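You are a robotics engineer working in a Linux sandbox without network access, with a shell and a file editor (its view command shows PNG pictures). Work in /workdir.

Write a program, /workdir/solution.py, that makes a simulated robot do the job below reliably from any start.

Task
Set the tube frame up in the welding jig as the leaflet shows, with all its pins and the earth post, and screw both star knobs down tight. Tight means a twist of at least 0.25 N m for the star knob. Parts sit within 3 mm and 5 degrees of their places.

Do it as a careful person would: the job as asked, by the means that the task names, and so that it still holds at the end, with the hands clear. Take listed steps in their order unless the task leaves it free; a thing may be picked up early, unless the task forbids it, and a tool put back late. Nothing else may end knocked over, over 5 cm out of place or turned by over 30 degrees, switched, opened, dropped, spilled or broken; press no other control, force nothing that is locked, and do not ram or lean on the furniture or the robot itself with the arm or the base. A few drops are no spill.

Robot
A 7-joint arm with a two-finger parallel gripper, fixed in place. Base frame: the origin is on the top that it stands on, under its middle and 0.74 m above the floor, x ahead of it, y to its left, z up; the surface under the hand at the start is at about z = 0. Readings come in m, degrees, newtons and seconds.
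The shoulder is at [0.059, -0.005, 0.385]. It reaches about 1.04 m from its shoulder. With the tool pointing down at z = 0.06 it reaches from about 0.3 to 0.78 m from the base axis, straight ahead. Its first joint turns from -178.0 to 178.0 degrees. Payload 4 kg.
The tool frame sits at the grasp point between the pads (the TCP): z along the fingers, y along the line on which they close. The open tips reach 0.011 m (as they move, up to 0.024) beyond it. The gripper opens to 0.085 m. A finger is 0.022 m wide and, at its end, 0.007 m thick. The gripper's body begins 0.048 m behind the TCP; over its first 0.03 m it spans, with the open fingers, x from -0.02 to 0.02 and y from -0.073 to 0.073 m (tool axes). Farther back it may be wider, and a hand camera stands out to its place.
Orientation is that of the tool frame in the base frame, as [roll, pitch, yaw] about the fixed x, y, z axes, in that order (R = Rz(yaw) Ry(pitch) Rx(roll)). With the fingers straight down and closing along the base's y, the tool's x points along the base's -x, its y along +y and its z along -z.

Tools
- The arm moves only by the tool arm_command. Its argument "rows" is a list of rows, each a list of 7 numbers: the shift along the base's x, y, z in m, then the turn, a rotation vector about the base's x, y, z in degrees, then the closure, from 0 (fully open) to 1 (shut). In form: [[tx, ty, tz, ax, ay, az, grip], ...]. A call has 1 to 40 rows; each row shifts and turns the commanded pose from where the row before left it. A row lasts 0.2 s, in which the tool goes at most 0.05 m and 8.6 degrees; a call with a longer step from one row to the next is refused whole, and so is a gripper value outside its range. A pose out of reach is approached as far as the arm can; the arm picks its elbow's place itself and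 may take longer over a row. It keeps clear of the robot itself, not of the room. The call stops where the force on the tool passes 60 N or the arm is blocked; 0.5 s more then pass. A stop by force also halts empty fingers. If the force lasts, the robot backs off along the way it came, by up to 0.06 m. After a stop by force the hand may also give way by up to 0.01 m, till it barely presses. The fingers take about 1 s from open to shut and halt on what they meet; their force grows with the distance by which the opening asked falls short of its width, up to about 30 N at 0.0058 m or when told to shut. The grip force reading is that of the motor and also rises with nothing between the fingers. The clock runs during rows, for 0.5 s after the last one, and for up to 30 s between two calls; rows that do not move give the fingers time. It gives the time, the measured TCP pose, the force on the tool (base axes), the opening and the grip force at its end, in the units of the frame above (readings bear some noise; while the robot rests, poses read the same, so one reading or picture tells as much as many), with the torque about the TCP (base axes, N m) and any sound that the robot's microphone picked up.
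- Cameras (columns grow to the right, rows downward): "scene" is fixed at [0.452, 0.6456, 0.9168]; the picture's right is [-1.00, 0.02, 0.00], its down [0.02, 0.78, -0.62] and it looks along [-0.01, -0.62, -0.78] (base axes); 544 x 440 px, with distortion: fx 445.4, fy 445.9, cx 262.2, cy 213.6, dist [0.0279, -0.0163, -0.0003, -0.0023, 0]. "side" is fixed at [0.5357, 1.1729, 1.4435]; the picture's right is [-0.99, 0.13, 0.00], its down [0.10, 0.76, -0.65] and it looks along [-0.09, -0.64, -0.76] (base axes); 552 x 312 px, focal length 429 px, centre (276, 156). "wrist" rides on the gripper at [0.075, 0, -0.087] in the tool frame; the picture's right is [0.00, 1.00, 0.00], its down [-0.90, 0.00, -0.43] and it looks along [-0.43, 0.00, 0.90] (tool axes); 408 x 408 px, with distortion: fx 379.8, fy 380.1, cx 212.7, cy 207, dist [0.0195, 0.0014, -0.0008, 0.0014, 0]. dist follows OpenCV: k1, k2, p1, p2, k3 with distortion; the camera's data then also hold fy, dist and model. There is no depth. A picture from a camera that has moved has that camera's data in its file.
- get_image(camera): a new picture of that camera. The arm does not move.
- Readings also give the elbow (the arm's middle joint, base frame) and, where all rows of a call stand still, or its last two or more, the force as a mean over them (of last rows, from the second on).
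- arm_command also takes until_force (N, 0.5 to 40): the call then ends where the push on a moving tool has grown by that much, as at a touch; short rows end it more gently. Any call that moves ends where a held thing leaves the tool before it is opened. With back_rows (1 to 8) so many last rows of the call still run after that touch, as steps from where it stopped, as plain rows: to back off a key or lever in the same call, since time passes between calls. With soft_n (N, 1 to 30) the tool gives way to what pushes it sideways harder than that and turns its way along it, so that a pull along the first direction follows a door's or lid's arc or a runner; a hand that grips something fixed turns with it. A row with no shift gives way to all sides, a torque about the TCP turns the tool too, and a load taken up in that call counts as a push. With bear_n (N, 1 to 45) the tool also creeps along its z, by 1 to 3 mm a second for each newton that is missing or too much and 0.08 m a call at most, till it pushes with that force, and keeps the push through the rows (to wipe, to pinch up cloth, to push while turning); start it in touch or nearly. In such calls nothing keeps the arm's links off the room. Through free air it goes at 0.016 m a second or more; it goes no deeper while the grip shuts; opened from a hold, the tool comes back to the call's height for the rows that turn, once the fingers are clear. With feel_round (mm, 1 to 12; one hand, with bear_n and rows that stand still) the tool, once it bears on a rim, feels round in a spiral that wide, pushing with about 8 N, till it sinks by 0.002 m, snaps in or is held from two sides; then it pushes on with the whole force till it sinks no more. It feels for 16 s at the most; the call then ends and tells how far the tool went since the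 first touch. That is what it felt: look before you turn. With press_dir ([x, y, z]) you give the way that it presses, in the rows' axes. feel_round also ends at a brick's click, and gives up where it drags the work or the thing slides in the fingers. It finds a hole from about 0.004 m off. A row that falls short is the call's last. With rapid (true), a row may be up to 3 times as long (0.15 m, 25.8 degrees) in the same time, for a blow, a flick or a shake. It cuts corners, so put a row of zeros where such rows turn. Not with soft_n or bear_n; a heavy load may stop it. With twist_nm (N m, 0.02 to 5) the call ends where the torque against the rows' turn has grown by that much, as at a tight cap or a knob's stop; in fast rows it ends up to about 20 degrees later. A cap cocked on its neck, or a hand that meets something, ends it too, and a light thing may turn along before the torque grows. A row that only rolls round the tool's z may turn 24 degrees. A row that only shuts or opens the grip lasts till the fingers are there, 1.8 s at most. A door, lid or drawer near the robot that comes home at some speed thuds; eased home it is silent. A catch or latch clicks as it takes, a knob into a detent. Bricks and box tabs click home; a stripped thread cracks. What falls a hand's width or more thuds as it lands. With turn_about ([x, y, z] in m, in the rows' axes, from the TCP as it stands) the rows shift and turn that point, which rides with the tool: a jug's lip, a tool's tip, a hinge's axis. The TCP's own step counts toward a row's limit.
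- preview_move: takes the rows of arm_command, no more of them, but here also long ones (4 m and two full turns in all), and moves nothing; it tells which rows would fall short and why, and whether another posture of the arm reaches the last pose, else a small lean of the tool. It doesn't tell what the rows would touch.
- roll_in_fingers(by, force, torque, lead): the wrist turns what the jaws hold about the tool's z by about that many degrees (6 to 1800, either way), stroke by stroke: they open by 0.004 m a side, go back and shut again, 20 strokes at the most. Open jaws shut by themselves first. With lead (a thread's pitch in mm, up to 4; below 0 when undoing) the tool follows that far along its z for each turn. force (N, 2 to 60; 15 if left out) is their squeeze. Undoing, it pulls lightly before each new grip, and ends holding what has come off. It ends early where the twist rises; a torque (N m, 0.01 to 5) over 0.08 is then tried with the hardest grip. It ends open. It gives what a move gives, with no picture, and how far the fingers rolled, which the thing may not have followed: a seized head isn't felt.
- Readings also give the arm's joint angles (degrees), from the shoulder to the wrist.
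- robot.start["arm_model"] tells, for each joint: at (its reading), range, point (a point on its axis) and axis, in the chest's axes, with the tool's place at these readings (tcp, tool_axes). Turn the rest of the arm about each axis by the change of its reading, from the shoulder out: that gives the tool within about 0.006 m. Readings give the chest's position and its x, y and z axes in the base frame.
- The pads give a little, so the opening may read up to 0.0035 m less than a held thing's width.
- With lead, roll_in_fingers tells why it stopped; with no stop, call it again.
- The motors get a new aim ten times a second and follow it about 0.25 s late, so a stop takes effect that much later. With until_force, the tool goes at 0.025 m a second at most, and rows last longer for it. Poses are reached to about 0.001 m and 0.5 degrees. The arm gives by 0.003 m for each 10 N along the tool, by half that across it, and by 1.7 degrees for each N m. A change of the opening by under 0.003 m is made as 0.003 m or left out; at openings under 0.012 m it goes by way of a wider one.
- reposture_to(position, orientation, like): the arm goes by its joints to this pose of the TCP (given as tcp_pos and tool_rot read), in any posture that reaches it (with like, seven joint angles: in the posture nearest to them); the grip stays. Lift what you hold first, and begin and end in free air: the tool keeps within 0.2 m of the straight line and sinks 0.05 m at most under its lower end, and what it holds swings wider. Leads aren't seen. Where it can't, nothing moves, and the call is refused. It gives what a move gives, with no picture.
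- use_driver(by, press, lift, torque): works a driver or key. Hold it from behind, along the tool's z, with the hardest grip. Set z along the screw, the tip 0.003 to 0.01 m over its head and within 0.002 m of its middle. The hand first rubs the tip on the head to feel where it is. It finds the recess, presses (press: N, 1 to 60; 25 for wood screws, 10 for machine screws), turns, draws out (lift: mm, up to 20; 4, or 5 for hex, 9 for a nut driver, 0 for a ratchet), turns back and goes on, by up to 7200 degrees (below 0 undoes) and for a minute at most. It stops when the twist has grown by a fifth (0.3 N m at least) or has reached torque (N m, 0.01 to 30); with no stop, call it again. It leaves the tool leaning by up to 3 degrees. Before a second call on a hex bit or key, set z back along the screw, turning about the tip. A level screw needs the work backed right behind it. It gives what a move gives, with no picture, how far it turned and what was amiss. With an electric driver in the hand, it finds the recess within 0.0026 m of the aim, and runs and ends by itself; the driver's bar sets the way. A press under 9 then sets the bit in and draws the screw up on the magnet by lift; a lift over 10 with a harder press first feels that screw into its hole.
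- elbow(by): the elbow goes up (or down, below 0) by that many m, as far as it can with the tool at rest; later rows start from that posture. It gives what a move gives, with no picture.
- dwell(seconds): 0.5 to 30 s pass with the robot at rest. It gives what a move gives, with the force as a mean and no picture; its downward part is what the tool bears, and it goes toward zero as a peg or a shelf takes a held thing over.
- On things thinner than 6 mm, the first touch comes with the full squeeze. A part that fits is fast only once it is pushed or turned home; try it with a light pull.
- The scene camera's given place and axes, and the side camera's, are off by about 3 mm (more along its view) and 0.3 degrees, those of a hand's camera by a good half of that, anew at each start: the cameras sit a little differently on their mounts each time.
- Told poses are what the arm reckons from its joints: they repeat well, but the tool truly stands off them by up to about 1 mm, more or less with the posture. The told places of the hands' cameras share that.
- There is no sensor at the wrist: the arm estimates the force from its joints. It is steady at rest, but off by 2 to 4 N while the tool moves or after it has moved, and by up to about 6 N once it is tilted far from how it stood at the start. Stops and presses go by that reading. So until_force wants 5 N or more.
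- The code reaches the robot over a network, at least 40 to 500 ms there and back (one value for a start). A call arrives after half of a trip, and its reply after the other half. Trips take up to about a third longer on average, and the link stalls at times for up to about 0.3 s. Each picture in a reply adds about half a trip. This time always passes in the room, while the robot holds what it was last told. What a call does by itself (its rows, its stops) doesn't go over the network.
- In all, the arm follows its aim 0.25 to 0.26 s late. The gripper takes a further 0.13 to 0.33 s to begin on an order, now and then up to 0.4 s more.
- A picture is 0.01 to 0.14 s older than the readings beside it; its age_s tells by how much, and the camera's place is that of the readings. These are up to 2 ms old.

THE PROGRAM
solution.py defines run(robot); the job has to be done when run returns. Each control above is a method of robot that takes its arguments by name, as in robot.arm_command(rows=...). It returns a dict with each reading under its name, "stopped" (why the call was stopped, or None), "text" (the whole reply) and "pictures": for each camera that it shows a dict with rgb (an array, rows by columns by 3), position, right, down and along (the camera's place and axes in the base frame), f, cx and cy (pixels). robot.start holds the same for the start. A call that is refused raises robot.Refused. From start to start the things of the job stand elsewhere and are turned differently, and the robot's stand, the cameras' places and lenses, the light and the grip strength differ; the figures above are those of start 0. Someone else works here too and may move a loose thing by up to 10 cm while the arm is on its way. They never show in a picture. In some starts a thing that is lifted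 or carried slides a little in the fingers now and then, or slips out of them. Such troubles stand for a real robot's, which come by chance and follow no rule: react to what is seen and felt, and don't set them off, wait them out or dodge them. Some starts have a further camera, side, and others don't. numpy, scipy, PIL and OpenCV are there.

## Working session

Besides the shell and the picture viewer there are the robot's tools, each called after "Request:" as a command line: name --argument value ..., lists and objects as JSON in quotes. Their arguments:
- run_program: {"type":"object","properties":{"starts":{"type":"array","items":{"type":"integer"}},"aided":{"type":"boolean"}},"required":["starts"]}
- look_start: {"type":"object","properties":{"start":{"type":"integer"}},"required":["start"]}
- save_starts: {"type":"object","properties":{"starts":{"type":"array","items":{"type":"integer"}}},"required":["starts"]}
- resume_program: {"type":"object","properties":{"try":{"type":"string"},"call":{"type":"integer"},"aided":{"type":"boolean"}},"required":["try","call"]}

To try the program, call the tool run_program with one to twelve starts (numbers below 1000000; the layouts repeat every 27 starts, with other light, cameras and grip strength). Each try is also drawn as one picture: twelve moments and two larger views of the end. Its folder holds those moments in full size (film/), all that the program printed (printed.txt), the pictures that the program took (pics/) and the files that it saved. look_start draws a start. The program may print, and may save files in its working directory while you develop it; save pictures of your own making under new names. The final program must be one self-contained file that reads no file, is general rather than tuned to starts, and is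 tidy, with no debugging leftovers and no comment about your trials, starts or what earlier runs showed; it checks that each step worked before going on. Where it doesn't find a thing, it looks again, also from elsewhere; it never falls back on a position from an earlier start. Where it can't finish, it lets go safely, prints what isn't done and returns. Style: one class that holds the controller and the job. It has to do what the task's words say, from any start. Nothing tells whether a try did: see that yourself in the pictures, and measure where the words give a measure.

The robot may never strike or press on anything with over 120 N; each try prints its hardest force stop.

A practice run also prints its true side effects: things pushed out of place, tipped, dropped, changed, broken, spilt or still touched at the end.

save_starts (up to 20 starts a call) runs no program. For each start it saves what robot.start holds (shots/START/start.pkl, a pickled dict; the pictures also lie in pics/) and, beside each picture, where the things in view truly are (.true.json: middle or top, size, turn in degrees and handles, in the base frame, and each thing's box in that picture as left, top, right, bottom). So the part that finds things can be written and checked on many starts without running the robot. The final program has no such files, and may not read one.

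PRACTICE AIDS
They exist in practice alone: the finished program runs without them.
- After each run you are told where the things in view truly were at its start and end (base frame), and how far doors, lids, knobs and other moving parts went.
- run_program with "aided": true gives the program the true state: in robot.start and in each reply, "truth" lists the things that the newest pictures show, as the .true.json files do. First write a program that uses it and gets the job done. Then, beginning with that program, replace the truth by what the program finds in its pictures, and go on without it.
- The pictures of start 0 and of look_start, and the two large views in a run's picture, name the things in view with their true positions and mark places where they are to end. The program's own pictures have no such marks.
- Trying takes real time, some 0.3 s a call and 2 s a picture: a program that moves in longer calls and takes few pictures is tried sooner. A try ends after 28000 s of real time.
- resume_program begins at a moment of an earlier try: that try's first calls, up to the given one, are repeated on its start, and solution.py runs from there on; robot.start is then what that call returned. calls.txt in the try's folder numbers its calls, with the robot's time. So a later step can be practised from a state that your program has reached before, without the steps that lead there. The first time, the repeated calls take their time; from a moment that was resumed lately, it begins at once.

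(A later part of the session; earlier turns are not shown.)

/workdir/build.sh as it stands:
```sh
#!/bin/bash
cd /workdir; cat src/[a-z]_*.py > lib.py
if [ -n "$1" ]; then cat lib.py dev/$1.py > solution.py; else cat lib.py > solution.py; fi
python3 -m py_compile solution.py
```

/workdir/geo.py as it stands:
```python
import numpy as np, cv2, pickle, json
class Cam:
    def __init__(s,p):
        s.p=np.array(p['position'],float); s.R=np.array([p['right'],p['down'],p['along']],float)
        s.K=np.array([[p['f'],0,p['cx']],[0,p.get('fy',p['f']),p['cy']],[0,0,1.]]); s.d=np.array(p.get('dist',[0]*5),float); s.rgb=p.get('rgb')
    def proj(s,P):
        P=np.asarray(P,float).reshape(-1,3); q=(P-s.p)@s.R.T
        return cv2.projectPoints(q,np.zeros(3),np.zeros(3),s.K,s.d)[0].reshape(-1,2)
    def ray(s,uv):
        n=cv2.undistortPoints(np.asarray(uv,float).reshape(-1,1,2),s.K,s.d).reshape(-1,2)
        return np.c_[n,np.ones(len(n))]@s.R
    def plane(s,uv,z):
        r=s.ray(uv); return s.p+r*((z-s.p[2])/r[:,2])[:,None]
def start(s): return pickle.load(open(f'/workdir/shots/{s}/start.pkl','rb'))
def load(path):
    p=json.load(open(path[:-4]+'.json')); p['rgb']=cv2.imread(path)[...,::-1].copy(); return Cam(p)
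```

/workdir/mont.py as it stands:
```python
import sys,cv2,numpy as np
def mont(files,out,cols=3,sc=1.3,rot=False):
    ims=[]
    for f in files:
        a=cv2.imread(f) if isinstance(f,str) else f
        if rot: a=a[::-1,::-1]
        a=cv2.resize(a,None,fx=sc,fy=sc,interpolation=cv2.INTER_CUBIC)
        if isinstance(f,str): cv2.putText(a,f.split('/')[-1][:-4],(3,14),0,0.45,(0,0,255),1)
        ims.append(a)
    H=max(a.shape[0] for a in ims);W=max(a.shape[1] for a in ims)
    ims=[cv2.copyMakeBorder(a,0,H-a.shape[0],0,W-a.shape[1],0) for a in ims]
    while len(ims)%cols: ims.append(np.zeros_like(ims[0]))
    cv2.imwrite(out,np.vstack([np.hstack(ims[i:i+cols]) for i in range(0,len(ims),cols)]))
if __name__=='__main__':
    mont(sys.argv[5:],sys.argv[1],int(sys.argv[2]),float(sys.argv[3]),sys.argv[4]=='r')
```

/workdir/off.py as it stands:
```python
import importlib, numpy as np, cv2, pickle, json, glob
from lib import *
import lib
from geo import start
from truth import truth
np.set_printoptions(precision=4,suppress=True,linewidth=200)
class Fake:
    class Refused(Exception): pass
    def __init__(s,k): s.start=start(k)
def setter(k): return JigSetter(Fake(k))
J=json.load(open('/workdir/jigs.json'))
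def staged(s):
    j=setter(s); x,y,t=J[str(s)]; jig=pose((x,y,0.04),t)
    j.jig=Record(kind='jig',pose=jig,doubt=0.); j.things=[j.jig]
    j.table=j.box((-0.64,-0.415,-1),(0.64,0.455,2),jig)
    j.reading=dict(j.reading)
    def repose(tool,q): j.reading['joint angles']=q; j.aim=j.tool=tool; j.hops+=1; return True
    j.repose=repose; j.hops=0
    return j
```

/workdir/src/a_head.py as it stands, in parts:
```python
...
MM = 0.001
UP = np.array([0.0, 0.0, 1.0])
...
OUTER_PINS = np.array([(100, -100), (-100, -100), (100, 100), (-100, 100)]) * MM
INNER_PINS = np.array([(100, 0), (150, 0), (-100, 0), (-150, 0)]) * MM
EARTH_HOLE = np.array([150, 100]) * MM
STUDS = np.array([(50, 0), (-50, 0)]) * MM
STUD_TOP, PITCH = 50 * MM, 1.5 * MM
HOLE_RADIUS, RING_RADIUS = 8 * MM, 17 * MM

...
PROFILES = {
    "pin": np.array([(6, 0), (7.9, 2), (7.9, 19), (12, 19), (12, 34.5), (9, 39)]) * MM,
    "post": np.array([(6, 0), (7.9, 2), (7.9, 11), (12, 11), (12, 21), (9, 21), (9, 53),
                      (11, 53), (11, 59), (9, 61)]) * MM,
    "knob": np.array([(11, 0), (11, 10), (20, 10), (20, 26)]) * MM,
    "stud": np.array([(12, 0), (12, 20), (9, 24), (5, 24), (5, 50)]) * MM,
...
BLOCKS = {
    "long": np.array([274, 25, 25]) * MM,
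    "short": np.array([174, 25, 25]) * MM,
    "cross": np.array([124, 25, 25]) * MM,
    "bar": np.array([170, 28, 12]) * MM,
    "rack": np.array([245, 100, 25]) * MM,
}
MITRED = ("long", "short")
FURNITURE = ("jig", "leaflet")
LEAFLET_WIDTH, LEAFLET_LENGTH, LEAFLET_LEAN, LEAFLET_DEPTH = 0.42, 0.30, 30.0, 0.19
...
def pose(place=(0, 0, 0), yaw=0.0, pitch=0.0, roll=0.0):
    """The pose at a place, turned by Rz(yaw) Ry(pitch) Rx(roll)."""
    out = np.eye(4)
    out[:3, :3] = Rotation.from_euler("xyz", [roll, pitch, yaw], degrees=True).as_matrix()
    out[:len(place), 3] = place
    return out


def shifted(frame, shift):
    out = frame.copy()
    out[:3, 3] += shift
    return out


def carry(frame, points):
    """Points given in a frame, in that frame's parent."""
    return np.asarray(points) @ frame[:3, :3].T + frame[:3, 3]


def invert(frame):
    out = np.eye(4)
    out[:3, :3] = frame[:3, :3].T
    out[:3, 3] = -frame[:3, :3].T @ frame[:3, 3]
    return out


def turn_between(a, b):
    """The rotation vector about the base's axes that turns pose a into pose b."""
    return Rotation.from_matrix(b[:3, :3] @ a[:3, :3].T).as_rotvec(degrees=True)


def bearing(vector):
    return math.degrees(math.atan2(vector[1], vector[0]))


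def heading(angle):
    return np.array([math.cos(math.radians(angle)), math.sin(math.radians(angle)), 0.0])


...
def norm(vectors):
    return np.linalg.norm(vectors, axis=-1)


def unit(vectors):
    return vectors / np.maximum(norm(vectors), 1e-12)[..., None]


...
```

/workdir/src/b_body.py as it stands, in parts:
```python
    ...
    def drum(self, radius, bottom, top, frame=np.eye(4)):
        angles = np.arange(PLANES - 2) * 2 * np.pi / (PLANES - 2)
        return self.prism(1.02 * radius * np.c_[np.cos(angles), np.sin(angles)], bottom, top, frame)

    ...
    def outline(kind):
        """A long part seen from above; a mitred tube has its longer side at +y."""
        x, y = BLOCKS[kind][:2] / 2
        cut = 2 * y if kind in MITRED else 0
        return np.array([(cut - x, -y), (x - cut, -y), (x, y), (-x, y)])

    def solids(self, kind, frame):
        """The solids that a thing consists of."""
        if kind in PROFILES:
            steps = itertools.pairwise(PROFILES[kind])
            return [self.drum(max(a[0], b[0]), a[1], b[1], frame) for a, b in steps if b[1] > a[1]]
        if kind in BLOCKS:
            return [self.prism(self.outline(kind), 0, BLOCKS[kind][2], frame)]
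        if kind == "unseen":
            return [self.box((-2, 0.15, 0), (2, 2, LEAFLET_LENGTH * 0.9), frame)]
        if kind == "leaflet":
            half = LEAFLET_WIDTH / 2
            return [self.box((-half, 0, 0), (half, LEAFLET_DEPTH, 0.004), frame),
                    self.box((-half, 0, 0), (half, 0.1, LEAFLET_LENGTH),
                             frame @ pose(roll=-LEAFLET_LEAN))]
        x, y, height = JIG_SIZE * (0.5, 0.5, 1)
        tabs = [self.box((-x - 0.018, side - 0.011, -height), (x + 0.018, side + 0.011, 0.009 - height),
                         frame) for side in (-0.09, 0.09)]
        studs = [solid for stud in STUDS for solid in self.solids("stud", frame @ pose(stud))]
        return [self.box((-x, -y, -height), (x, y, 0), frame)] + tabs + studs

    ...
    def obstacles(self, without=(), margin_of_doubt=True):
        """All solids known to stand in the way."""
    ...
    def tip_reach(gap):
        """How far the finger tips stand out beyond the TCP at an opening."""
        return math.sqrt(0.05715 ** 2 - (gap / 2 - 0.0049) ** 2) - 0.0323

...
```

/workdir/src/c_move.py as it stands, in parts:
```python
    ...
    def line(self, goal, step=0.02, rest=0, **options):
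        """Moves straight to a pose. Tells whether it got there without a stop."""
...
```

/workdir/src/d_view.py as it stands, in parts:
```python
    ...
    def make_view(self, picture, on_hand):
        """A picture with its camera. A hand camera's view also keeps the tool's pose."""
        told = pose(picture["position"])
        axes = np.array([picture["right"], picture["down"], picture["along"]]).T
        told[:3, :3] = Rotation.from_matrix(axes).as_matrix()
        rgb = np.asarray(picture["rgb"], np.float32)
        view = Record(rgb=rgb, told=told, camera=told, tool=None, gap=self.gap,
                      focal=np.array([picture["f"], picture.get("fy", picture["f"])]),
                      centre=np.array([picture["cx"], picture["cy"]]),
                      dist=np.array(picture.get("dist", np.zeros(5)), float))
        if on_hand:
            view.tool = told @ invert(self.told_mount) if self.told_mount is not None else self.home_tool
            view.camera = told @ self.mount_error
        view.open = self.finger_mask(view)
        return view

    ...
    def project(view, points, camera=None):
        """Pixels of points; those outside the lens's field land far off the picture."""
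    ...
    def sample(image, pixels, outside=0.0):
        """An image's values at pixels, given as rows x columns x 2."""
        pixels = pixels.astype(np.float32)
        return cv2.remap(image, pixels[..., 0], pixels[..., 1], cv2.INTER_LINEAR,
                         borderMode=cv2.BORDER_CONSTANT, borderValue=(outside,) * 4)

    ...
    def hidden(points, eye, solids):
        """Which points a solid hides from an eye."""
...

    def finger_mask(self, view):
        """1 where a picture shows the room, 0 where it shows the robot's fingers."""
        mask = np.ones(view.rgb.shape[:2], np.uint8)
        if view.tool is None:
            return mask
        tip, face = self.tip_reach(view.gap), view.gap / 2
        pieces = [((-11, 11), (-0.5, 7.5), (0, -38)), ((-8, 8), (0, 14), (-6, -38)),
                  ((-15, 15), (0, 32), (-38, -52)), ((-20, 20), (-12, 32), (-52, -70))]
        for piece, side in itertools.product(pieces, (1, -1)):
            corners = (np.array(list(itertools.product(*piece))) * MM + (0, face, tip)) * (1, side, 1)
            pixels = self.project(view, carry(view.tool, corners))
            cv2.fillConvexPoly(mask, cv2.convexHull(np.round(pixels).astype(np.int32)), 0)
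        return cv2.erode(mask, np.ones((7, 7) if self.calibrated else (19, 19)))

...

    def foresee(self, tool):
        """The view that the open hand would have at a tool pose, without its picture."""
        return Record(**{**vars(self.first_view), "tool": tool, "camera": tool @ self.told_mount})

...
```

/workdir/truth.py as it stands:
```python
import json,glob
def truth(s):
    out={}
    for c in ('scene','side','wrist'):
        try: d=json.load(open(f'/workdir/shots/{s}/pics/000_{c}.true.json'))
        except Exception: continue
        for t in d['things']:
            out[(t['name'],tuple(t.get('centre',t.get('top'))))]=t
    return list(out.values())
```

View /workdir/v/m.png

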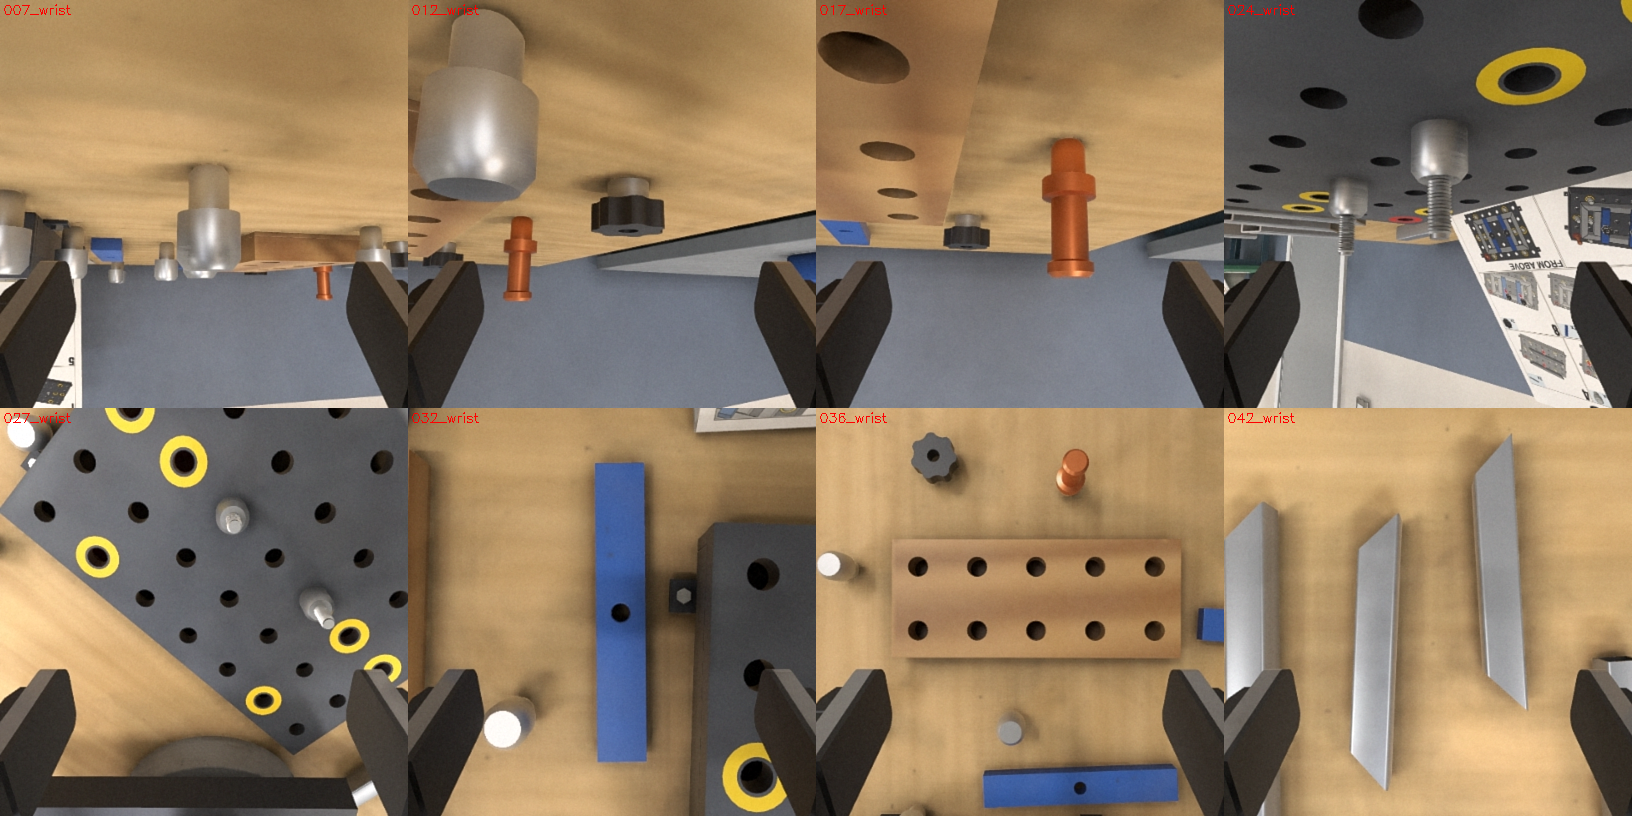

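```bash
cd /workdir && python3 - <<'EOF'
import re
s=open('src/a_head.py').read()
s=s.replace('''def turn_between(a, b):''','''def twisted(twist):
    """The pose of a shift and a rotation vector in radians."""
    out = pose(twist[:3])
    out[:3, :3] = Rotation.from_rotvec(twist[3:]).as_matrix()
    return out


def twist_of(frame):
    return np.r_[frame[:3, 3], Rotation.from_matrix(frame[:3, :3]).as_rotvec()]


def adjoint(frame):
    """The matrix that takes a small twist from a frame to that frame's parent."""
    turn = frame[:3, :3]
    return np.block([[turn, np.cross(frame[:3, 3], turn.T).T], [np.zeros((3, 3)), turn]])


def leeway(x, y, z, roll, pitch, yaw):
    """How far a pose may be off, given in mm and degrees, as a twist."""
    return np.r_[np.array([x, y, z]) * MM, np.radians([roll, pitch, yaw])] + 1e-7


def turn_between(a, b):''')
s=s.replace('''STUDS = np''','''HOLES = np.array([(x, y) for x in range(-150, 151, 50) for y in range(-100, 101, 50)
                  if (abs(x), y) != (50, 0)]) * MM
STUDS = np''')
s=s.replace('''MITRED = (''','''RACK_HOLES = np.array([(x, y) for x in range(-100, 101, 50) for y in (-27.5, 27.5)]) * MM
MITRED = (''')
open('src/a_head.py','w').write(s)
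s=open('src/b_body.py').read()
s=s.replace('''    def solids(self, kind, frame):
        """The solids that a thing consists of."""''','''    def solids(self, kind, frame, girth=max):
        """The solids that a thing consists of; a taper counts with its girth."""''')
s=s.replace("self.drum(max(a[0], b[0]), a[1]","self.drum(girth(a[0], b[0]), a[1]")
open('src/b_body.py','w').write(s)
EOF
cat > src/e_fit.py <<'EOF'

    # ------------------------------------------------------------------ fitting shapes to pictures

    def contours(self, kind, eye):
        """Points and tangents of the edges that a thing shows to an eye, in its own frame."""
        def loop(points):
            return np.c_[points, unit(np.roll(points, -1, 0) - np.roll(points, 1, 0))]

        def circle(radius, z, centre=(0, 0), spacing=1.5 * MM):
            angles = np.linspace(0, 2 * np.pi, max(16, int(2 * np.pi * radius / spacing)), False)
            return loop(np.c_[np.cos(angles), np.sin(angles), 0 * angles] * radius + (*centre, z))

        def stretch(a, b, spacing=1.5 * MM):
            count = min(40, int(norm(np.subtract(b, a)) / spacing))
            points = np.linspace(a, b, count + 2)[1:-1]
            return np.c_[points, np.tile(unit(np.subtract(b, a)), (count, 1))]

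        def ring_of(corners):
            return [stretch(a, b) for a, b in zip(corners, np.roll(corners, -1, 0))]

        body = self.solids(kind, np.eye(4), min)
        if kind == "jig":
            edges = [circle(HOLE_RADIUS, 0, hole, 3 * MM) for hole in HOLES]
            edges += [circle(radius, 0, hole, 3 * MM) for radius in RING_RADII
                      for hole in np.vstack([OUTER_PINS, INNER_PINS, EARTH_HOLE])]
        elif kind == "knob":
            angles = np.linspace(0, 2 * np.pi, 84, False)
            radii = STAR_RADIUS - STAR_DEPTH * (1 - np.abs(np.cos(angles * LOBES / 2)))
            star = np.c_[np.cos(angles), np.sin(angles), 0 * angles] * radii[:, None]
            (_, low), (_, high) = PROFILES[kind][-2:]
            edges = [loop(star + UP * low), loop(star + UP * high), circle(BORE_RADIUS, high, spacing=MM)]
            body = [self.drum(STAR_RADIUS - STAR_DEPTH / 2, low, high)]
        elif kind in PROFILES:
            edges = [circle(radius, z) for radius, z in PROFILES[kind]]
            for (radius, low), (other, high) in itertools.pairwise(PROFILES[kind]):
                if radius == other and norm(eye[:2]) > 0.3 * abs(eye[2] - high) + radius:
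                    for side in (-1, 1):
                        foot = radius * heading(bearing(eye) + side * math.degrees(math.acos(radius / norm(eye[:2]))))
                        edges.append(stretch(foot + UP * low, foot + UP * high))
        elif kind == "leaflet":
            face = np.array([(-1, 0, 0), (1, 0, 0), (1, 0, 1), (-1, 0, 1)]) * (LEAFLET_WIDTH / 2, 0, LEAFLET_LENGTH)
            edges = ring_of(carry(pose(roll=-LEAFLET_LEAN), face))
            body = []
        else:
            height = BLOCKS[kind][2]
            corners = np.c_[self.outline(kind), np.zeros(4)]
            edges = ring_of(corners + UP * height)
            holes = {"bar": [(0, 0)], "rack": RACK_HOLES}.get(kind, [])
            edges += [circle(BORE_RADIUS if kind == "bar" else HOLE_RADIUS, height, hole, MM) for hole in holes]
        edges = np.vstack(edges)
        edges = edges[~self.hidden(edges[:, :3], eye, [solid + (0, 0, 0, 0.5 * MM) for solid in body])]
        return edges[:, :3], edges[:, 3:]

    def shown_edges(self, view, kind, frame, solids=(), held=False):
        """A thing's edge points that a view shows, in its own frame, and their normals in the picture."""
        points, tangents = self.contours(kind, carry(invert(frame), view.camera[:3, 3]))
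        if held:
            seen = self.in_sight(view, carry(frame, points), self.finger_solids(view), masked=False)
        else:
            seen = self.in_sight(view, carry(frame, points), solids)
        points, tangents = points[seen], tangents[seen]
        along = unit(self.project(view, carry(frame, points + 1e-4 * tangents))
                     - self.project(view, carry(frame, points)))
        return points, along[:, ::-1] * (1, -1)

    def edge_strength(self, view, pixels, normals):
        """How strongly the colour changes across edges, at pixels given as edges x trials x 2."""
        if view.slopes is None:
            smooth = cv2.GaussianBlur(view.rgb, (0, 0), 0.7)
            view.slopes = [cv2.Scharr(smooth, -1, *way, scale=1 / 32) for way in ((1, 0), (0, 1))]
        by_x, by_y = [self.sample(slope, pixels) for slope in view.slopes]
        x, y = normals.T[:, :, None, None]
        return (norm(by_x * x + by_y * y) - 0.7 * norm(by_y * x - by_x * y)).clip(0, None)

    def likeness(self, kind, frames, views, solids=(), held=False):
        """For poses near the middle one, the share of a thing's edges that the views bear out."""
        frames = np.asarray(frames).reshape(-1, 4, 4)
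        total, count = np.zeros(len(frames)), 0
        for view in views:
            points, normals = self.shown_edges(view, kind, frames[len(frames) // 2], solids, held)
            if len(points):
                moved = np.einsum("fij,pj->pfi", frames[:, :3, :3], points) + frames[:, :3, 3]
                strength = self.edge_strength(view, self.project(view, moved), normals)
                total += (strength / (strength + 8)).sum(0)
                count += len(points)
        return total / (count + 10)

    def edge_equations(self, view, kind, frame, reach, solids=(), held=False):
        """Normal equations for the twist that lays a thing's edges on those in a picture."""
        points, normals = self.shown_edges(view, kind, frame, solids, held)
        if len(points) < 8:
            return np.zeros((6, 6)), np.zeros(6)
        pixels = self.project(view, carry(frame, points))
        offsets = np.arange(-2 * reach - 1, 2 * reach + 1.01, 0.5)
        trials = pixels[:, None] + offsets[:, None] * normals[:, None]
        strength = self.edge_strength(view, trials, normals)
        strength = cv2.GaussianBlur(strength, (5, 1), 1.0)
        left, middle, right = strength[:, :-2], strength[:, 1:-1], strength[:, 2:]
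        merit = (middle >= left) * (middle > right) * middle / (middle + 12)
        rows, best = np.arange(len(points)), np.argmax(merit * np.exp(-(offsets[1:-1] / reach) ** 2 / 2), 1)
        left, middle, right = left[rows, best], middle[rows, best], right[rows, best]
        misses = offsets[best + 1] + 0.25 * (right - left) / np.maximum(2 * middle - left - right, 1e-3)
        weights = (merit[rows, best] > 0) * middle ** 2 / (middle ** 2 + 36) / (1 + (misses / (0.6 * reach)) ** 2) ** 2
        misses = np.where(weights > 0, misses, 0)
        slopes = np.array([((self.project(view, carry(frame @ twisted(step), points)) - pixels) * normals).sum(1)
                           for step in np.eye(6) * 1e-5]) * 1e5
        return (slopes * weights) @ slopes.T, (slopes * weights) @ misses

    def fit(self, kind, frame, views, loose, solids=(), held=False, reaches=(3, 2, 1.5, 1, 1)):
        """The pose near a given one, within a leeway in its own frame, that fits the views best."""
        start = frame
        for reach in reaches:
            matrix = np.diag(loose ** -2)
            vector = -matrix @ twist_of(invert(start) @ frame)
            for view in views:
                more = self.edge_equations(view, kind, frame, reach, solids, held)
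                matrix, vector = matrix + more[0], vector + more[1]
            frame = frame @ twisted(np.linalg.solve(matrix, vector))
        return frame

    def best_shift(self, kind, frame, views, span, step, solids=(), held=False):
        """The level shift of a pose, up to a span, at which the views bear out most edges."""
        steps = np.arange(-round(span / step), round(span / step) + 1) * step
        frames = [shifted(frame, (x, y, 0)) for x in steps for y in steps]
        return frames[int(np.argmax(self.likeness(kind, frames, views, solids, held)))]

    def calibrate(self, views):
        """Finds the jig's pose and how the hand camera sits on its mount, from views of the holes."""
        for _ in range(3):
            matrix = np.diag(np.r_[leeway(20, 20, 5, 0, 0, 5), leeway(2, 2, 2, 0.3, 0.3, 0.3)] ** -2)
            vector = -matrix @ np.r_[np.zeros(6), twist_of(self.mount_error)]
            for view in views:
                if len(self.shown_edges(view, "jig", self.jig.pose)[0]) < 200:
                    continue
                seen = self.best_shift("jig", self.jig.pose, [view], 0.008, 0.001)
                seen = self.fit("jig", seen, [view], leeway(5, 5, 5, 1, 1, 1), reaches=(2, 1.5, 1, 1))
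                sureness = self.edge_equations(view, "jig", seen, 1)[0] + np.eye(6)
                from_tool = adjoint(invert(self.jig.pose) @ view.tool)
                spread = np.linalg.inv(sureness) + from_tool * leeway(0.4, 0.4, 0.4, 0.05, 0.05, 0.05) ** 2 @ from_tool.T
                effect = np.c_[np.eye(6), -adjoint(invert(self.jig.pose) @ view.camera)]
                weighed = effect.T @ np.linalg.inv(spread)
                matrix += weighed @ effect
                vector += weighed @ twist_of(invert(self.jig.pose) @ seen)
            change = np.linalg.solve(matrix, vector)
            self.jig.pose = self.jig.pose @ twisted(change[:6])
            self.mount_error = self.mount_error @ twisted(change[6:])
            for view in views:
                view.camera = view.told @ self.mount_error
        self.calibrated = True
        for view in views:
            view.open = self.finger_mask(view)
EOF
python3 - <<'EOF'
s=open('/workdir/src/a_head.py').read()
s=s.replace("HOLE_RADIUS, RING_RADIUS = 8 * MM, 17 * MM","HOLE_RADIUS, RING_RADII = 8 * MM, (10 * MM, 17 * MM)\nLOBES, STAR_RADIUS, STAR_DEPTH, BORE_RADIUS = 7, 20 * MM, 4 * MM, 5.4 * MM")
open('/workdir/src/a_head.py','w').write(s)
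s=open('/workdir/src/d_view.py').read()
a=s.index('    def finger_mask'); b=s.index('    def foresee')
s=s[:a]+'''    def finger_boxes(self, gap):
        """The two fingers as boxes in the tool frame, each by its lowest and highest corner."""
        boxes = np.array([((-11, 0, -38), (11, 7.5, 0)), ((-8, 0, -38), (8, 14, -6)),
                          ((-15, 0, -52), (15, 32, -38)), ((-20, -12, -70), (20, 32, -52))])
        boxes = boxes * MM + (0, gap / 2, self.tip_reach(gap))
        return np.sort(np.vstack([boxes, boxes * (1, -1, 1)]), 1)

    def finger_solids(self, view):
        return [self.box(low, high, view.tool) for low, high in self.finger_boxes(view.gap)]

    def finger_mask(self, view):
        """1 where a picture shows the room, 0 where it shows the robot's fingers."""
        mask = np.ones(view.rgb.shape[:2], np.uint8)
        if view.tool is None:
            return mask
        for box in self.finger_boxes(view.gap):
            pixels = self.project(view, carry(view.tool, list(itertools.product(*box.T))))
            cv2.fillConvexPoly(mask, cv2.convexHull(np.round(pixels).astype(np.int32)), 0)
        return cv2.erode(mask, np.ones((9, 9) if self.calibrated else (19, 19)))

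    def in_sight(self, view, points, solids=(), masked=True):
        """Which points a view shows."""
        shape, points = points.shape[:-1], points.reshape(-1, 3)
        pixels = np.round(self.project(view, points)).astype(int)
        seen = ((pixels > 2) & (pixels < np.array(view.open.shape[::-1]) - 3)).all(1)
        if masked:
            seen[seen] = view.open[pixels[seen, 1], pixels[seen, 0]] > 0
        if seen.any():
            seen[seen] = ~self.hidden(points[seen], view.camera[:3, 3], solids)
        return seen.reshape(shape)

'''+s[b:]
s=s.replace("tool=None, gap=self.gap,","tool=None, gap=self.gap, slopes=None,")
open('/workdir/src/d_view.py','w').write(s)
EOF
./build.sh survey
cat >> off.py <<'EOF'
def surveyed(path,cal=True):
    import re
    k=int(re.search(r'start(\d+)',path).group(1))%27
    j=setter(k); d=pickle.load(open(f'/workdir/runs/{path}/survey.pkl','rb'))
    j.told_mount=d['mount']; j.jig=Record(kind='jig',pose=d['jig'],doubt=0.); j.things=[j.jig]; j.table=d['table']
    for v in d['views']+d['fixed']:
        v.rgb=v.rgb.astype(np.float32); v.slopes=None; v.open=j.finger_mask(v)
    if cal: j.calibrate(d['views'])
    return j,d['views'],d['fixed'],k
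def draw(j,v,items,sc=2,crop=None,held=False):
    im=cv2.resize(v.rgb[...,::-1].astype(np.uint8),None,fx=sc,fy=sc,interpolation=cv2.INTER_CUBIC)
    for kind,f in items:
        p,_=j.shown_edges(v,kind,f,(),held)
        for u in j.project(v,carry(f,p)):
            cv2.circle(im,tuple(np.round((u*sc+(sc-1)/2)*4).astype(int)),2,(0,255,0),-1,cv2.LINE_AA,2)
    if crop is not None:
        u=j.project(v,np.array(crop[0])); r=int(crop[1]*sc)
        im=cv2.getRectSubPix(im,(2*r,2*r),(float(np.clip(u[0]*sc,0,im.shape[1]-1)),float(np.clip(u[1]*sc,0,im.shape[0]-1))))
    return im
EOF
cat > t1.py <<'EOF'
from off import *
import time
for p in ['007_start0','008_start0','007_start5','007_start6','008_start8','008_start12','007_start17','008_start17','008_start24']:
    j,V,F,k=surveyed(p,False); t=time.time(); j.calibrate(V)
    m=twist_of(j.mount_error); print(p,'jig',j.jig.pose[:3,3]*1000,round(bearing(j.jig.pose[:,0]),2),'mount',(m[:3]*1000).round(2),np.degrees(m[3:]).round(2),round(time.time()-t,1))
    if p in('008_start0','008_start12'):
      for v in V:
        n=len(j.shown_edges(v,'jig',j.jig.pose)[0])
        if n<200: continue
        s=j.fit('jig',j.jig.pose,[v],leeway(5,5,5,1,1,1)); d=twist_of(invert(j.jig.pose)@s)
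        print('   ',v.tag,n,(d[:3]*1000).round(2),np.degrees(d[3:]).round(2),j.likeness('jig',s,[v]).round(2))
EOF
python3 t1.py
```

```text
007_start0 jig [331.8859 -49.8573  40.9767] -135.0 mount [0.54 1.93 2.89] [-0.03  0.08 -0.1 ] 1.3
008_start0 jig [332.0663 -49.9175  40.8528] -135.03 mount [0.45 1.77 2.99] [-0.04  0.1  -0.09] 2.1
    f 982 [-0.08 -0.2  -0.15] [ 0.02 -0.01  0.04] [0.85]
    s 387 [-0.17 -0.01  0.26] [-0.03 -0.01  0.01] [0.86]
    s 711 [-0.53 -0.3   0.16] [ 0.01  0.01 -0.01] [0.86]
    s 1023 [ 0.08  0.62 -0.18] [ 0.16 -0.06 -0.07] [0.85]
    s 668 [ 0.01 -0.11 -0.29] [-0.01  0.   -0.02] [0.84]
    c 782 [0.03 0.01 0.08] [-0.02  0.02 -0.02] [0.87]
    c 728 [-0.06 -0.21 -0.2 ] [0.01 0.05 0.01] [0.85]
    c 662 [-0.03 -0.03  0.2 ] [-0.03  0.04  0.02] [0.85]
    c 977 [ 0.1   0.08 -0.19] [0.06 0.03 0.03] [0.86]
    c 560 [0.34 0.1  0.19] [0.01 0.02 0.05] [0.85]
007_start5 jig [320.2481 101.1193  40.9108] -89.97 mount [2.12 0.1  2.99] [-0.01  0.03  0.16] 1.9
007_start6 jig [332.5106 -51.1164  40.8967] -135.11 mount [ 0.75 -0.11  1.2 ] [-0.11 -0.26  0.47] 1.4
008_start8 jig [366.9755 -84.8958  41.5852] -135.0 mount [-1.15 -1.2   5.05] [ 0.02 -0.04  0.12] 1.9
008_start12 jig [296.6007 -85.0738  41.4658] -134.94 mount [-1.11 -0.7   2.6 ] [-0.03  0.16 -0.13] 1.4
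    f 879 [ 0.56 -0.07  0.1 ] [ 0.03 -0.19  0.01] [0.85]
    s 425 [-0.6   0.12 -0.21] [ 0.07 -0.03 -0.05] [0.83]
    s 672 [-0.24  0.11 -0.27] [0.06 0.02 0.02] [0.84]
    s 1007 [-0.16  0.02 -0.03] [ 0.05 -0.03  0.01] [0.85]
    c 686 [-0.19  0.07  0.14] [0.05 0.   0.01] [0.84]
    c 1017 [-0.09 -0.07  0.18] [ 0.07 -0.04 -0.  ] [0.84]
    c 607 [ 0.66  0.04 -0.34] [ 0.06 -0.03 -0.  ] [0.85]
007_start17 jig [319.6957 299.8124  40.6511] -90.07 mount [-0.21 -0.14  2.04] [-0.14 -0.09  0.19] 2.1
008_start17 jig [319.6925 299.7915  40.4218] -89.98 mount [-0.16 -0.34  2.15] [-0.16 -0.08  0.1 ] 2.0
008_start24 jig [268.6389 150.3922  39.9629] -89.81 mount [-0.33 -0.46 -0.59] [-0.12  0.13 -0.09] 2.0
```

```bash
cd /workdir && cat > t2.py <<'EOF'
from off import *
from mont import mont
ims=[]
for p in ['008_start8','008_start24']:
    j,V,F,k=surveyed(p)
    v=[v for v in V if v.tag=='s'][-1]
    v=Record(**vars(v)); v.rgb=np.median([w.rgb for w in V],0)
    sc=4
    im=cv2.resize((255*(v.rgb[...,::-1]/255)**0.7).astype(np.uint8),None,fx=sc,fy=sc,interpolation=cv2.INTER_CUBIC)
    for box in j.finger_boxes(v.gap)[[0,4]]:
        c=np.array(list(itertools.product(*box.T)))
        u=j.project(v,carry(v.tool,c))*sc+(sc-1)/2
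        for a,b in itertools.combinations(range(8),2):
            if bin(a^b).count('1')==1: cv2.line(im,tuple(u[a].round().astype(int)),tuple(u[b].round().astype(int)),(0,255,0),1)
    ims.append(np.hstack([im[240*sc:380*sc,:100*sc],im[240*sc:380*sc,-100*sc:]])); print(v.gap)
mont(ims,'v/m.png',2,1.0)
EOF
python3 t2.py
```

```text
0.0851
0.0851
```

View /workdir/v/m.png

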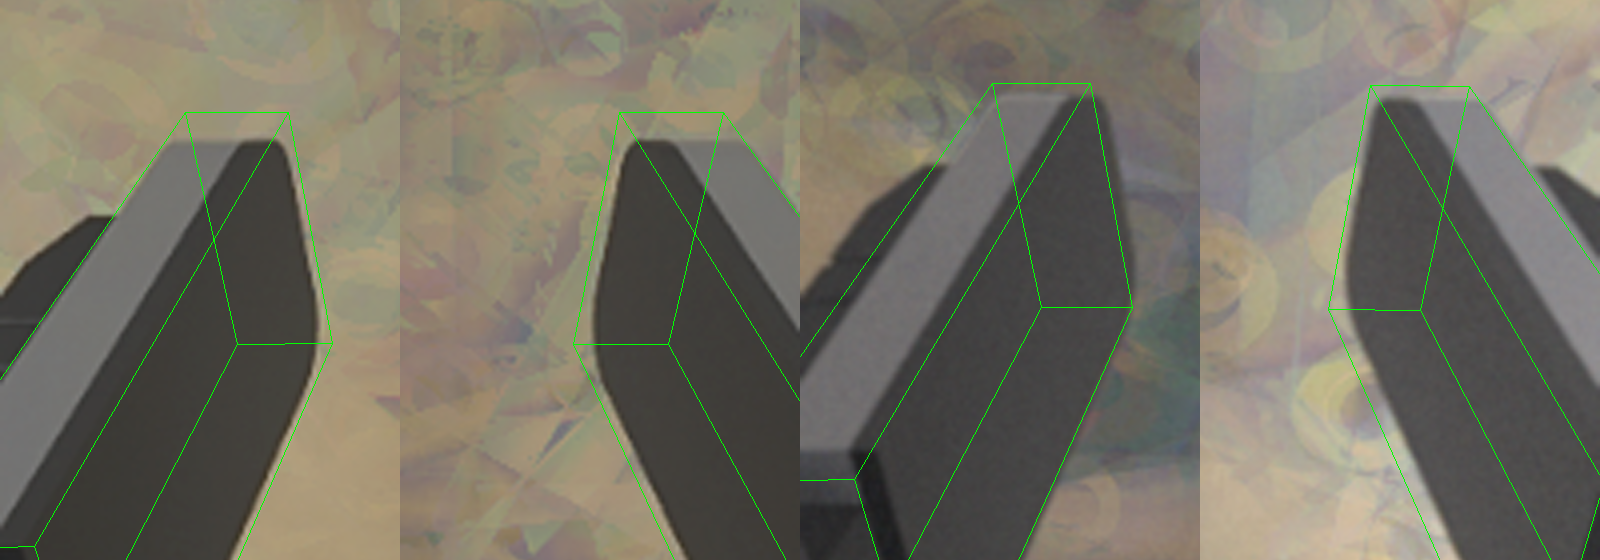

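```bash
cd /workdir && cat > t3.py <<'EOF'
from off import *
from mont import mont
import lib
from scipy.optimize import differential_evolution as de
for p in ['008_start0','007_start5','008_start12','008_start24']:
    j,V,F,k=surveyed(p)
    V=[v for v in V]
    def edges(x):
        f=j.jig.pose@pose((x[0],x[1],-0.04),x[2])
        face=carry(pose((0,0,x[6]),roll=-x[5]),np.array([(-1,0,0),(1,0,0),(1,0,1),(-1,0,1)])*(x[3]/2,0,x[4]))
        P=np.vstack([np.linspace(a,b,30) for a,b in zip(face,np.roll(face,-1,0))]); T=np.vstack([np.tile(unit(b-a),(30,1)) for a,b in zip(face,np.roll(face,-1,0))])
        return carry(f,P),carry(f,P+1e-4*T)
    for v in V:
        t=np.log((v.rgb[...,2]+10)/(v.rgb[...,0]+10)); w=((t>-0.25)&(t<0.1)&(v.rgb[...,0]>150)).astype(np.float32)
        v.w=cv2.GaussianBlur(w,(0,0),2.0)
    def cost(x):
        P,Q=edges(x); s=0
        for v in V:
            u=j.project(v,P); t=unit(j.project(v,Q)-u); n=t[:,::-1]*(1,-1)
            ok=j.in_sight(v,P)
            if ok.any():
                a=j.sample(v.w,np.stack([u+2*n,u-2*n],1)); s+=((a[:,0]-a[:,1])*ok).sum()
        return -s
    r=de(cost,[(-.08,.08),(.14,.28),(-8,8),(.38,.46),(.24,.34),(15,45),(0,0.006)],popsize=10,maxiter=60,seed=1,polish=False)
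    print(p,r.x.round(4),round(r.fun))
    if p=='008_start0':
        ims=[]
        for v in V+F:
            P,_=edges(r.x)
            if j.in_sight(v,P).sum()<15: continue
            im=v.rgb[...,::-1].astype(np.uint8).copy()
            for u in j.project(v,P): cv2.circle(im,tuple(u.round().astype(int)),1,(0,0,255),-1)
            ims.append(im[:408,:408])
        mont(ims[:8],'v/m.png',4,0.9)
EOF
time python3 t3.py
```

```text
008_start0 [ 0.0295  0.2006  4.1677  0.4216  0.2469 30.5112  0.0042] -146
007_start5 [-0.0107  0.2143 -0.0689  0.4221  0.3006 30.4252  0.0056] -188
008_start12 [ 0.044   0.2196  5.2494  0.4188  0.2401 21.4315  0.0034] -86
008_start24 [ 0.0649  0.2215 -4.4992  0.4204  0.2966 30.4897  0.004 ] -165
real	0m34.088s
user	0m33.919s
sys	0m0.491s
```

View /workdir/v/m.png

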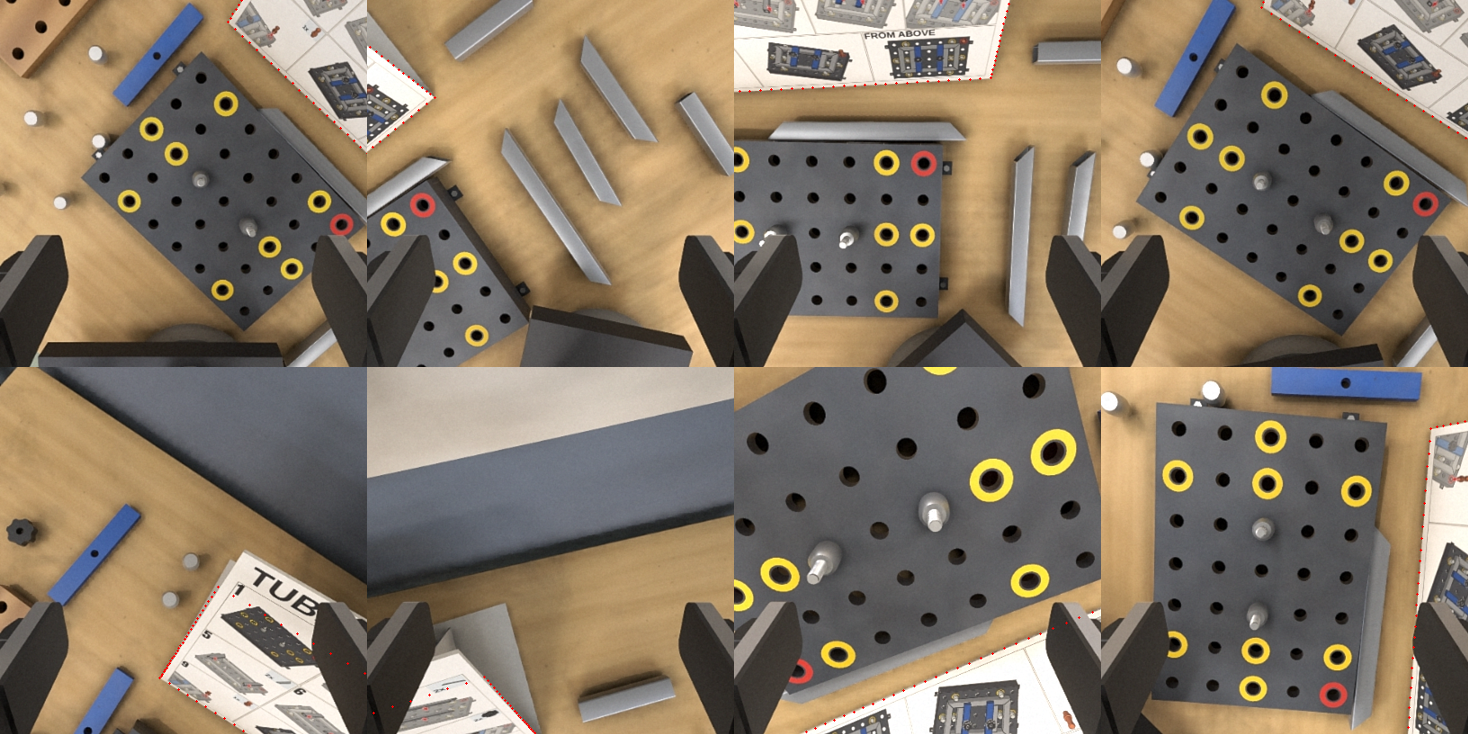

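```bash
cd /workdir && cat > t4.py <<'EOF'
from off import *
for p in ['008_start0','007_start5','007_start6','008_start8','008_start12','008_start17','008_start24']:
    j,V,F,k=surveyed(p); tr=truth(k)
    ws=[];st={}
    for v in V:
        r,g,b=np.moveaxis(v.rgb,-1,0); t=np.log((b+8)/(r+8)); c=np.log((g+8)/(r+8))
        w=(t<-0.35)&(t>-1.1)&(c>-0.4)&(c<-0.1)&(v.open>0)
        if w.mean()<0.1: continue
        ws.append((np.median(t[w]),np.percentile(t[w],98),np.median(c[w]),np.median(r[w])))
        for th in tr:
            P=np.array(th['centre'])[None].copy(); P[0,2]=th['foot_top_z'][1]
            if 'bar' in th['name']: P[0]+=0.03*heading(th['yaw'])
            if j.in_sight(v,P,j.obstacles())[0]:
                u=j.project(v,P)[None]; st.setdefault(th['name'].split()[-1],[]).append((j.sample(t,u)[0,0],j.sample(r,u)[0,0]/ws[-1][3]))
    ws=np.array(ws); print(p,'wood t',ws[:,0].min().round(2),ws[:,0].max().round(2),'p98',ws[:,1].max().round(2),'c',ws[:,2].min().round(2),ws[:,2].max().round(2),'r',ws[:,3].min(),ws[:,3].max())
    print('    ',{n:np.percentile(a,(5,50,95),axis=0).T.round(2).tolist() for n,a in st.items()})
EOF
python3 t4.py; python3 - <<'EOF'
import sys; sys.path.insert(0,'/workdir')
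from geo import *
from mont import mont
mont([start(k)['pictures']['wrist']['rgb'][...,::-1].copy() for k in range(27)],'/workdir/v/m.png',9,0.42)
EOF
```

```text
008_start0 wood t -0.58 -0.5 p98 -0.37 c -0.21 -0.19 r 119.0 250.0
     {'tube': [[-0.03, -0.0, 0.02], [0.64, 0.77, 0.97]], 'bar': [[0.67, 0.84, 0.91], [0.32, 0.38, 0.47]], 'pin': [[-0.08, -0.04, -0.0], [0.78, 1.16, 1.48]]}
007_start5 wood t -0.41 -0.38 p98 -0.35 c -0.13 -0.11 r 120.0 181.0
     {'tube': [[0.13, 0.16, 0.19], [0.7, 0.78, 0.91]], 'bar': [[0.95, 0.99, 1.05], [0.33, 0.36, 0.41]], 'pin': [[0.06, 0.11, 0.18], [0.8, 0.94, 1.14]]}
007_start6 wood t -0.49 -0.44 p98 -0.36 c -0.17 -0.15 r 114.0 191.0
     {'bar': [[0.81, 0.97, 1.01], [0.31, 0.36, 0.44]], 'pin': [[-0.01, 0.01, 0.06], [0.86, 1.0, 1.45]], 'tube': [[0.09, 0.1, 0.1], [0.79, 0.8, 0.81]]}
008_start8 wood t -0.5 -0.46 p98 -0.36 c -0.16 -0.14 r 120.0 160.0
     {'bar': [[0.82, 0.91, 0.96], [0.32, 0.35, 0.4]], 'pin': [[-0.02, 0.01, 0.06], [0.76, 0.97, 1.62]], 'tube': [[0.07, 0.09, 0.11], [0.66, 0.74, 0.85]]}
008_start12 wood t -0.55 -0.51 p98 -0.37 c -0.2 -0.18 r 136.0 176.0
     {'pin': [[-0.06, -0.05, -0.0], [0.88, 1.0, 1.34]], 'tube': [[0.03, 0.04, 0.06], [0.71, 0.76, 0.89]]}
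008_start17 wood t -0.5 -0.46 p98 -0.35 c -0.17 -0.16 r 144.0 202.0
     {'tube': [[0.05, 0.07, 0.09], [0.73, 0.77, 0.96]], 'pin': [[0.0, 0.05, 0.07], [0.93, 1.27, 1.62]], 'bar': [[0.8, 0.87, 0.93], [0.38, 0.41, 0.44]]}
008_start24 wood t -0.46 -0.38 p98 -0.35 c -0.17 -0.14 r 115.0 175.0
     {'tube': [[0.11, 0.15, 0.19], [0.59, 0.79, 1.1]], 'bar': [[0.81, 0.95, 1.05], [0.21, 0.32, 0.37]], 'pin': [[0.02, 0.03, 0.06], [0.76, 0.89, 0.96]]}
```

View /workdir/v/m.png

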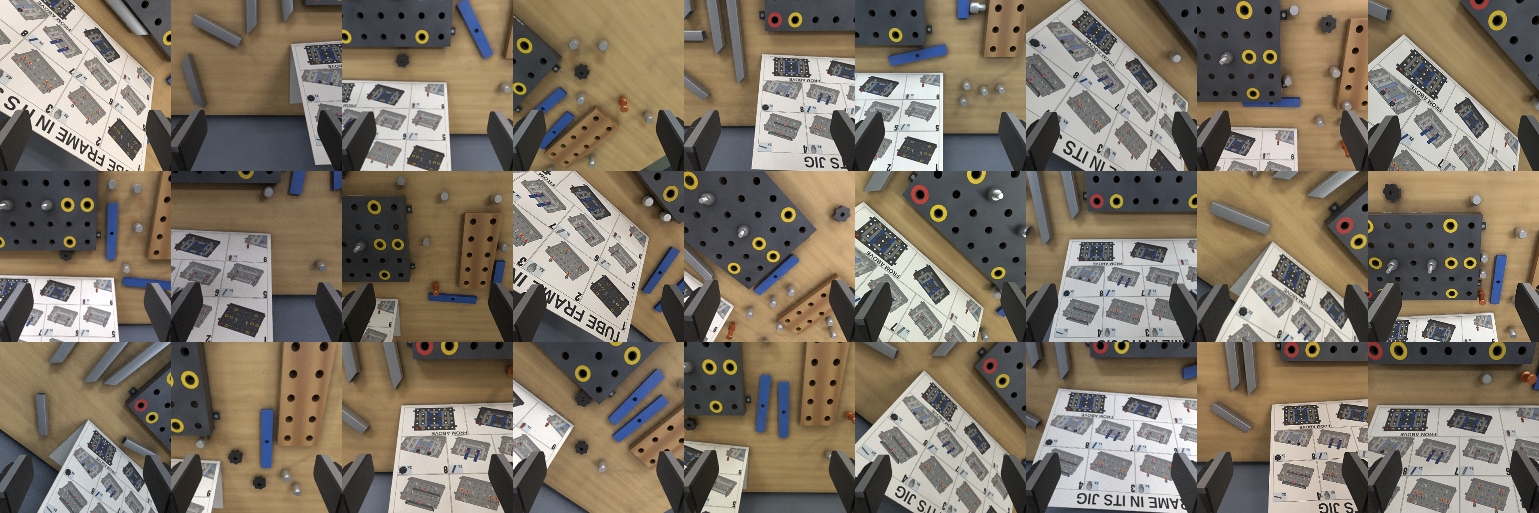

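```bash
cd /workdir && cat > t5.py <<'EOF'
from off import *
from mont import mont
ims=[]
for p in ['007_start5','007_start6','008_start8']:
    j,V,F,k=surveyed(p); tr=truth(k)
    for th in tr:
        if 'pin' in th['name'] and th['tilt']>5:
            print(k,{a:b for a,b in th.items() if a!='box'})
            P=np.array(th['centre'])[None]
            n=0
            for v in V:
                if j.in_sight(v,P,j.obstacles())[0] and n<3:
                    ims.append(draw(j,v,[],4,(P[0],30))); n+=1
mont(ims[:21],'v/m.png',7,0.9)
for k in range(27):
    print(k,[(t['tilt'],t['foot_top_z']) for t in truth(k) if t['tilt']>2 or t['foot_top_z'][0]>0.002],end='; ')
EOF
python3 t5.py
```

```text
5 {'name': 'stop pin', 'centre': [0.358, 0.409, 0.012], 'size': [0.024, 0.024, 0.039], 'yaw': -2.0, 'tilt': 90, 'foot_top_z': [-0.002, 0.026]}
6 {'name': 'stop pin', 'centre': [0.443, 0.188, 0.02], 'size': [0.024, 0.024, 0.039], 'yaw': 87.0, 'tilt': 180, 'foot_top_z': [0.0, 0.039]}
8 {'name': 'stop pin', 'centre': [0.53, 0.031, 0.012], 'size': [0.024, 0.024, 0.039], 'yaw': -161.0, 'tilt': 90, 'foot_top_z': [-0.003, 0.027]}
0 []; 1 []; 2 []; 3 []; 4 []; 5 [(90, [-0.002, 0.026])]; 6 [(180, [0.0, 0.039])]; 7 [(0, [0.006, 0.045])]; 8 [(90, [-0.003, 0.027])]; 9 []; 10 []; 11 []; 12 []; 13 []; 14 [(90, [-0.005, 0.028])]; 15 []; 16 [(90, [-0.005, 0.028])]; 17 []; 18 []; 19 []; 20 []; 21 []; 22 []; 23 []; 24 []; 25 [(90, [-0.005, 0.029]), (0, [0.006, 0.045])]; 26 []; 
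```

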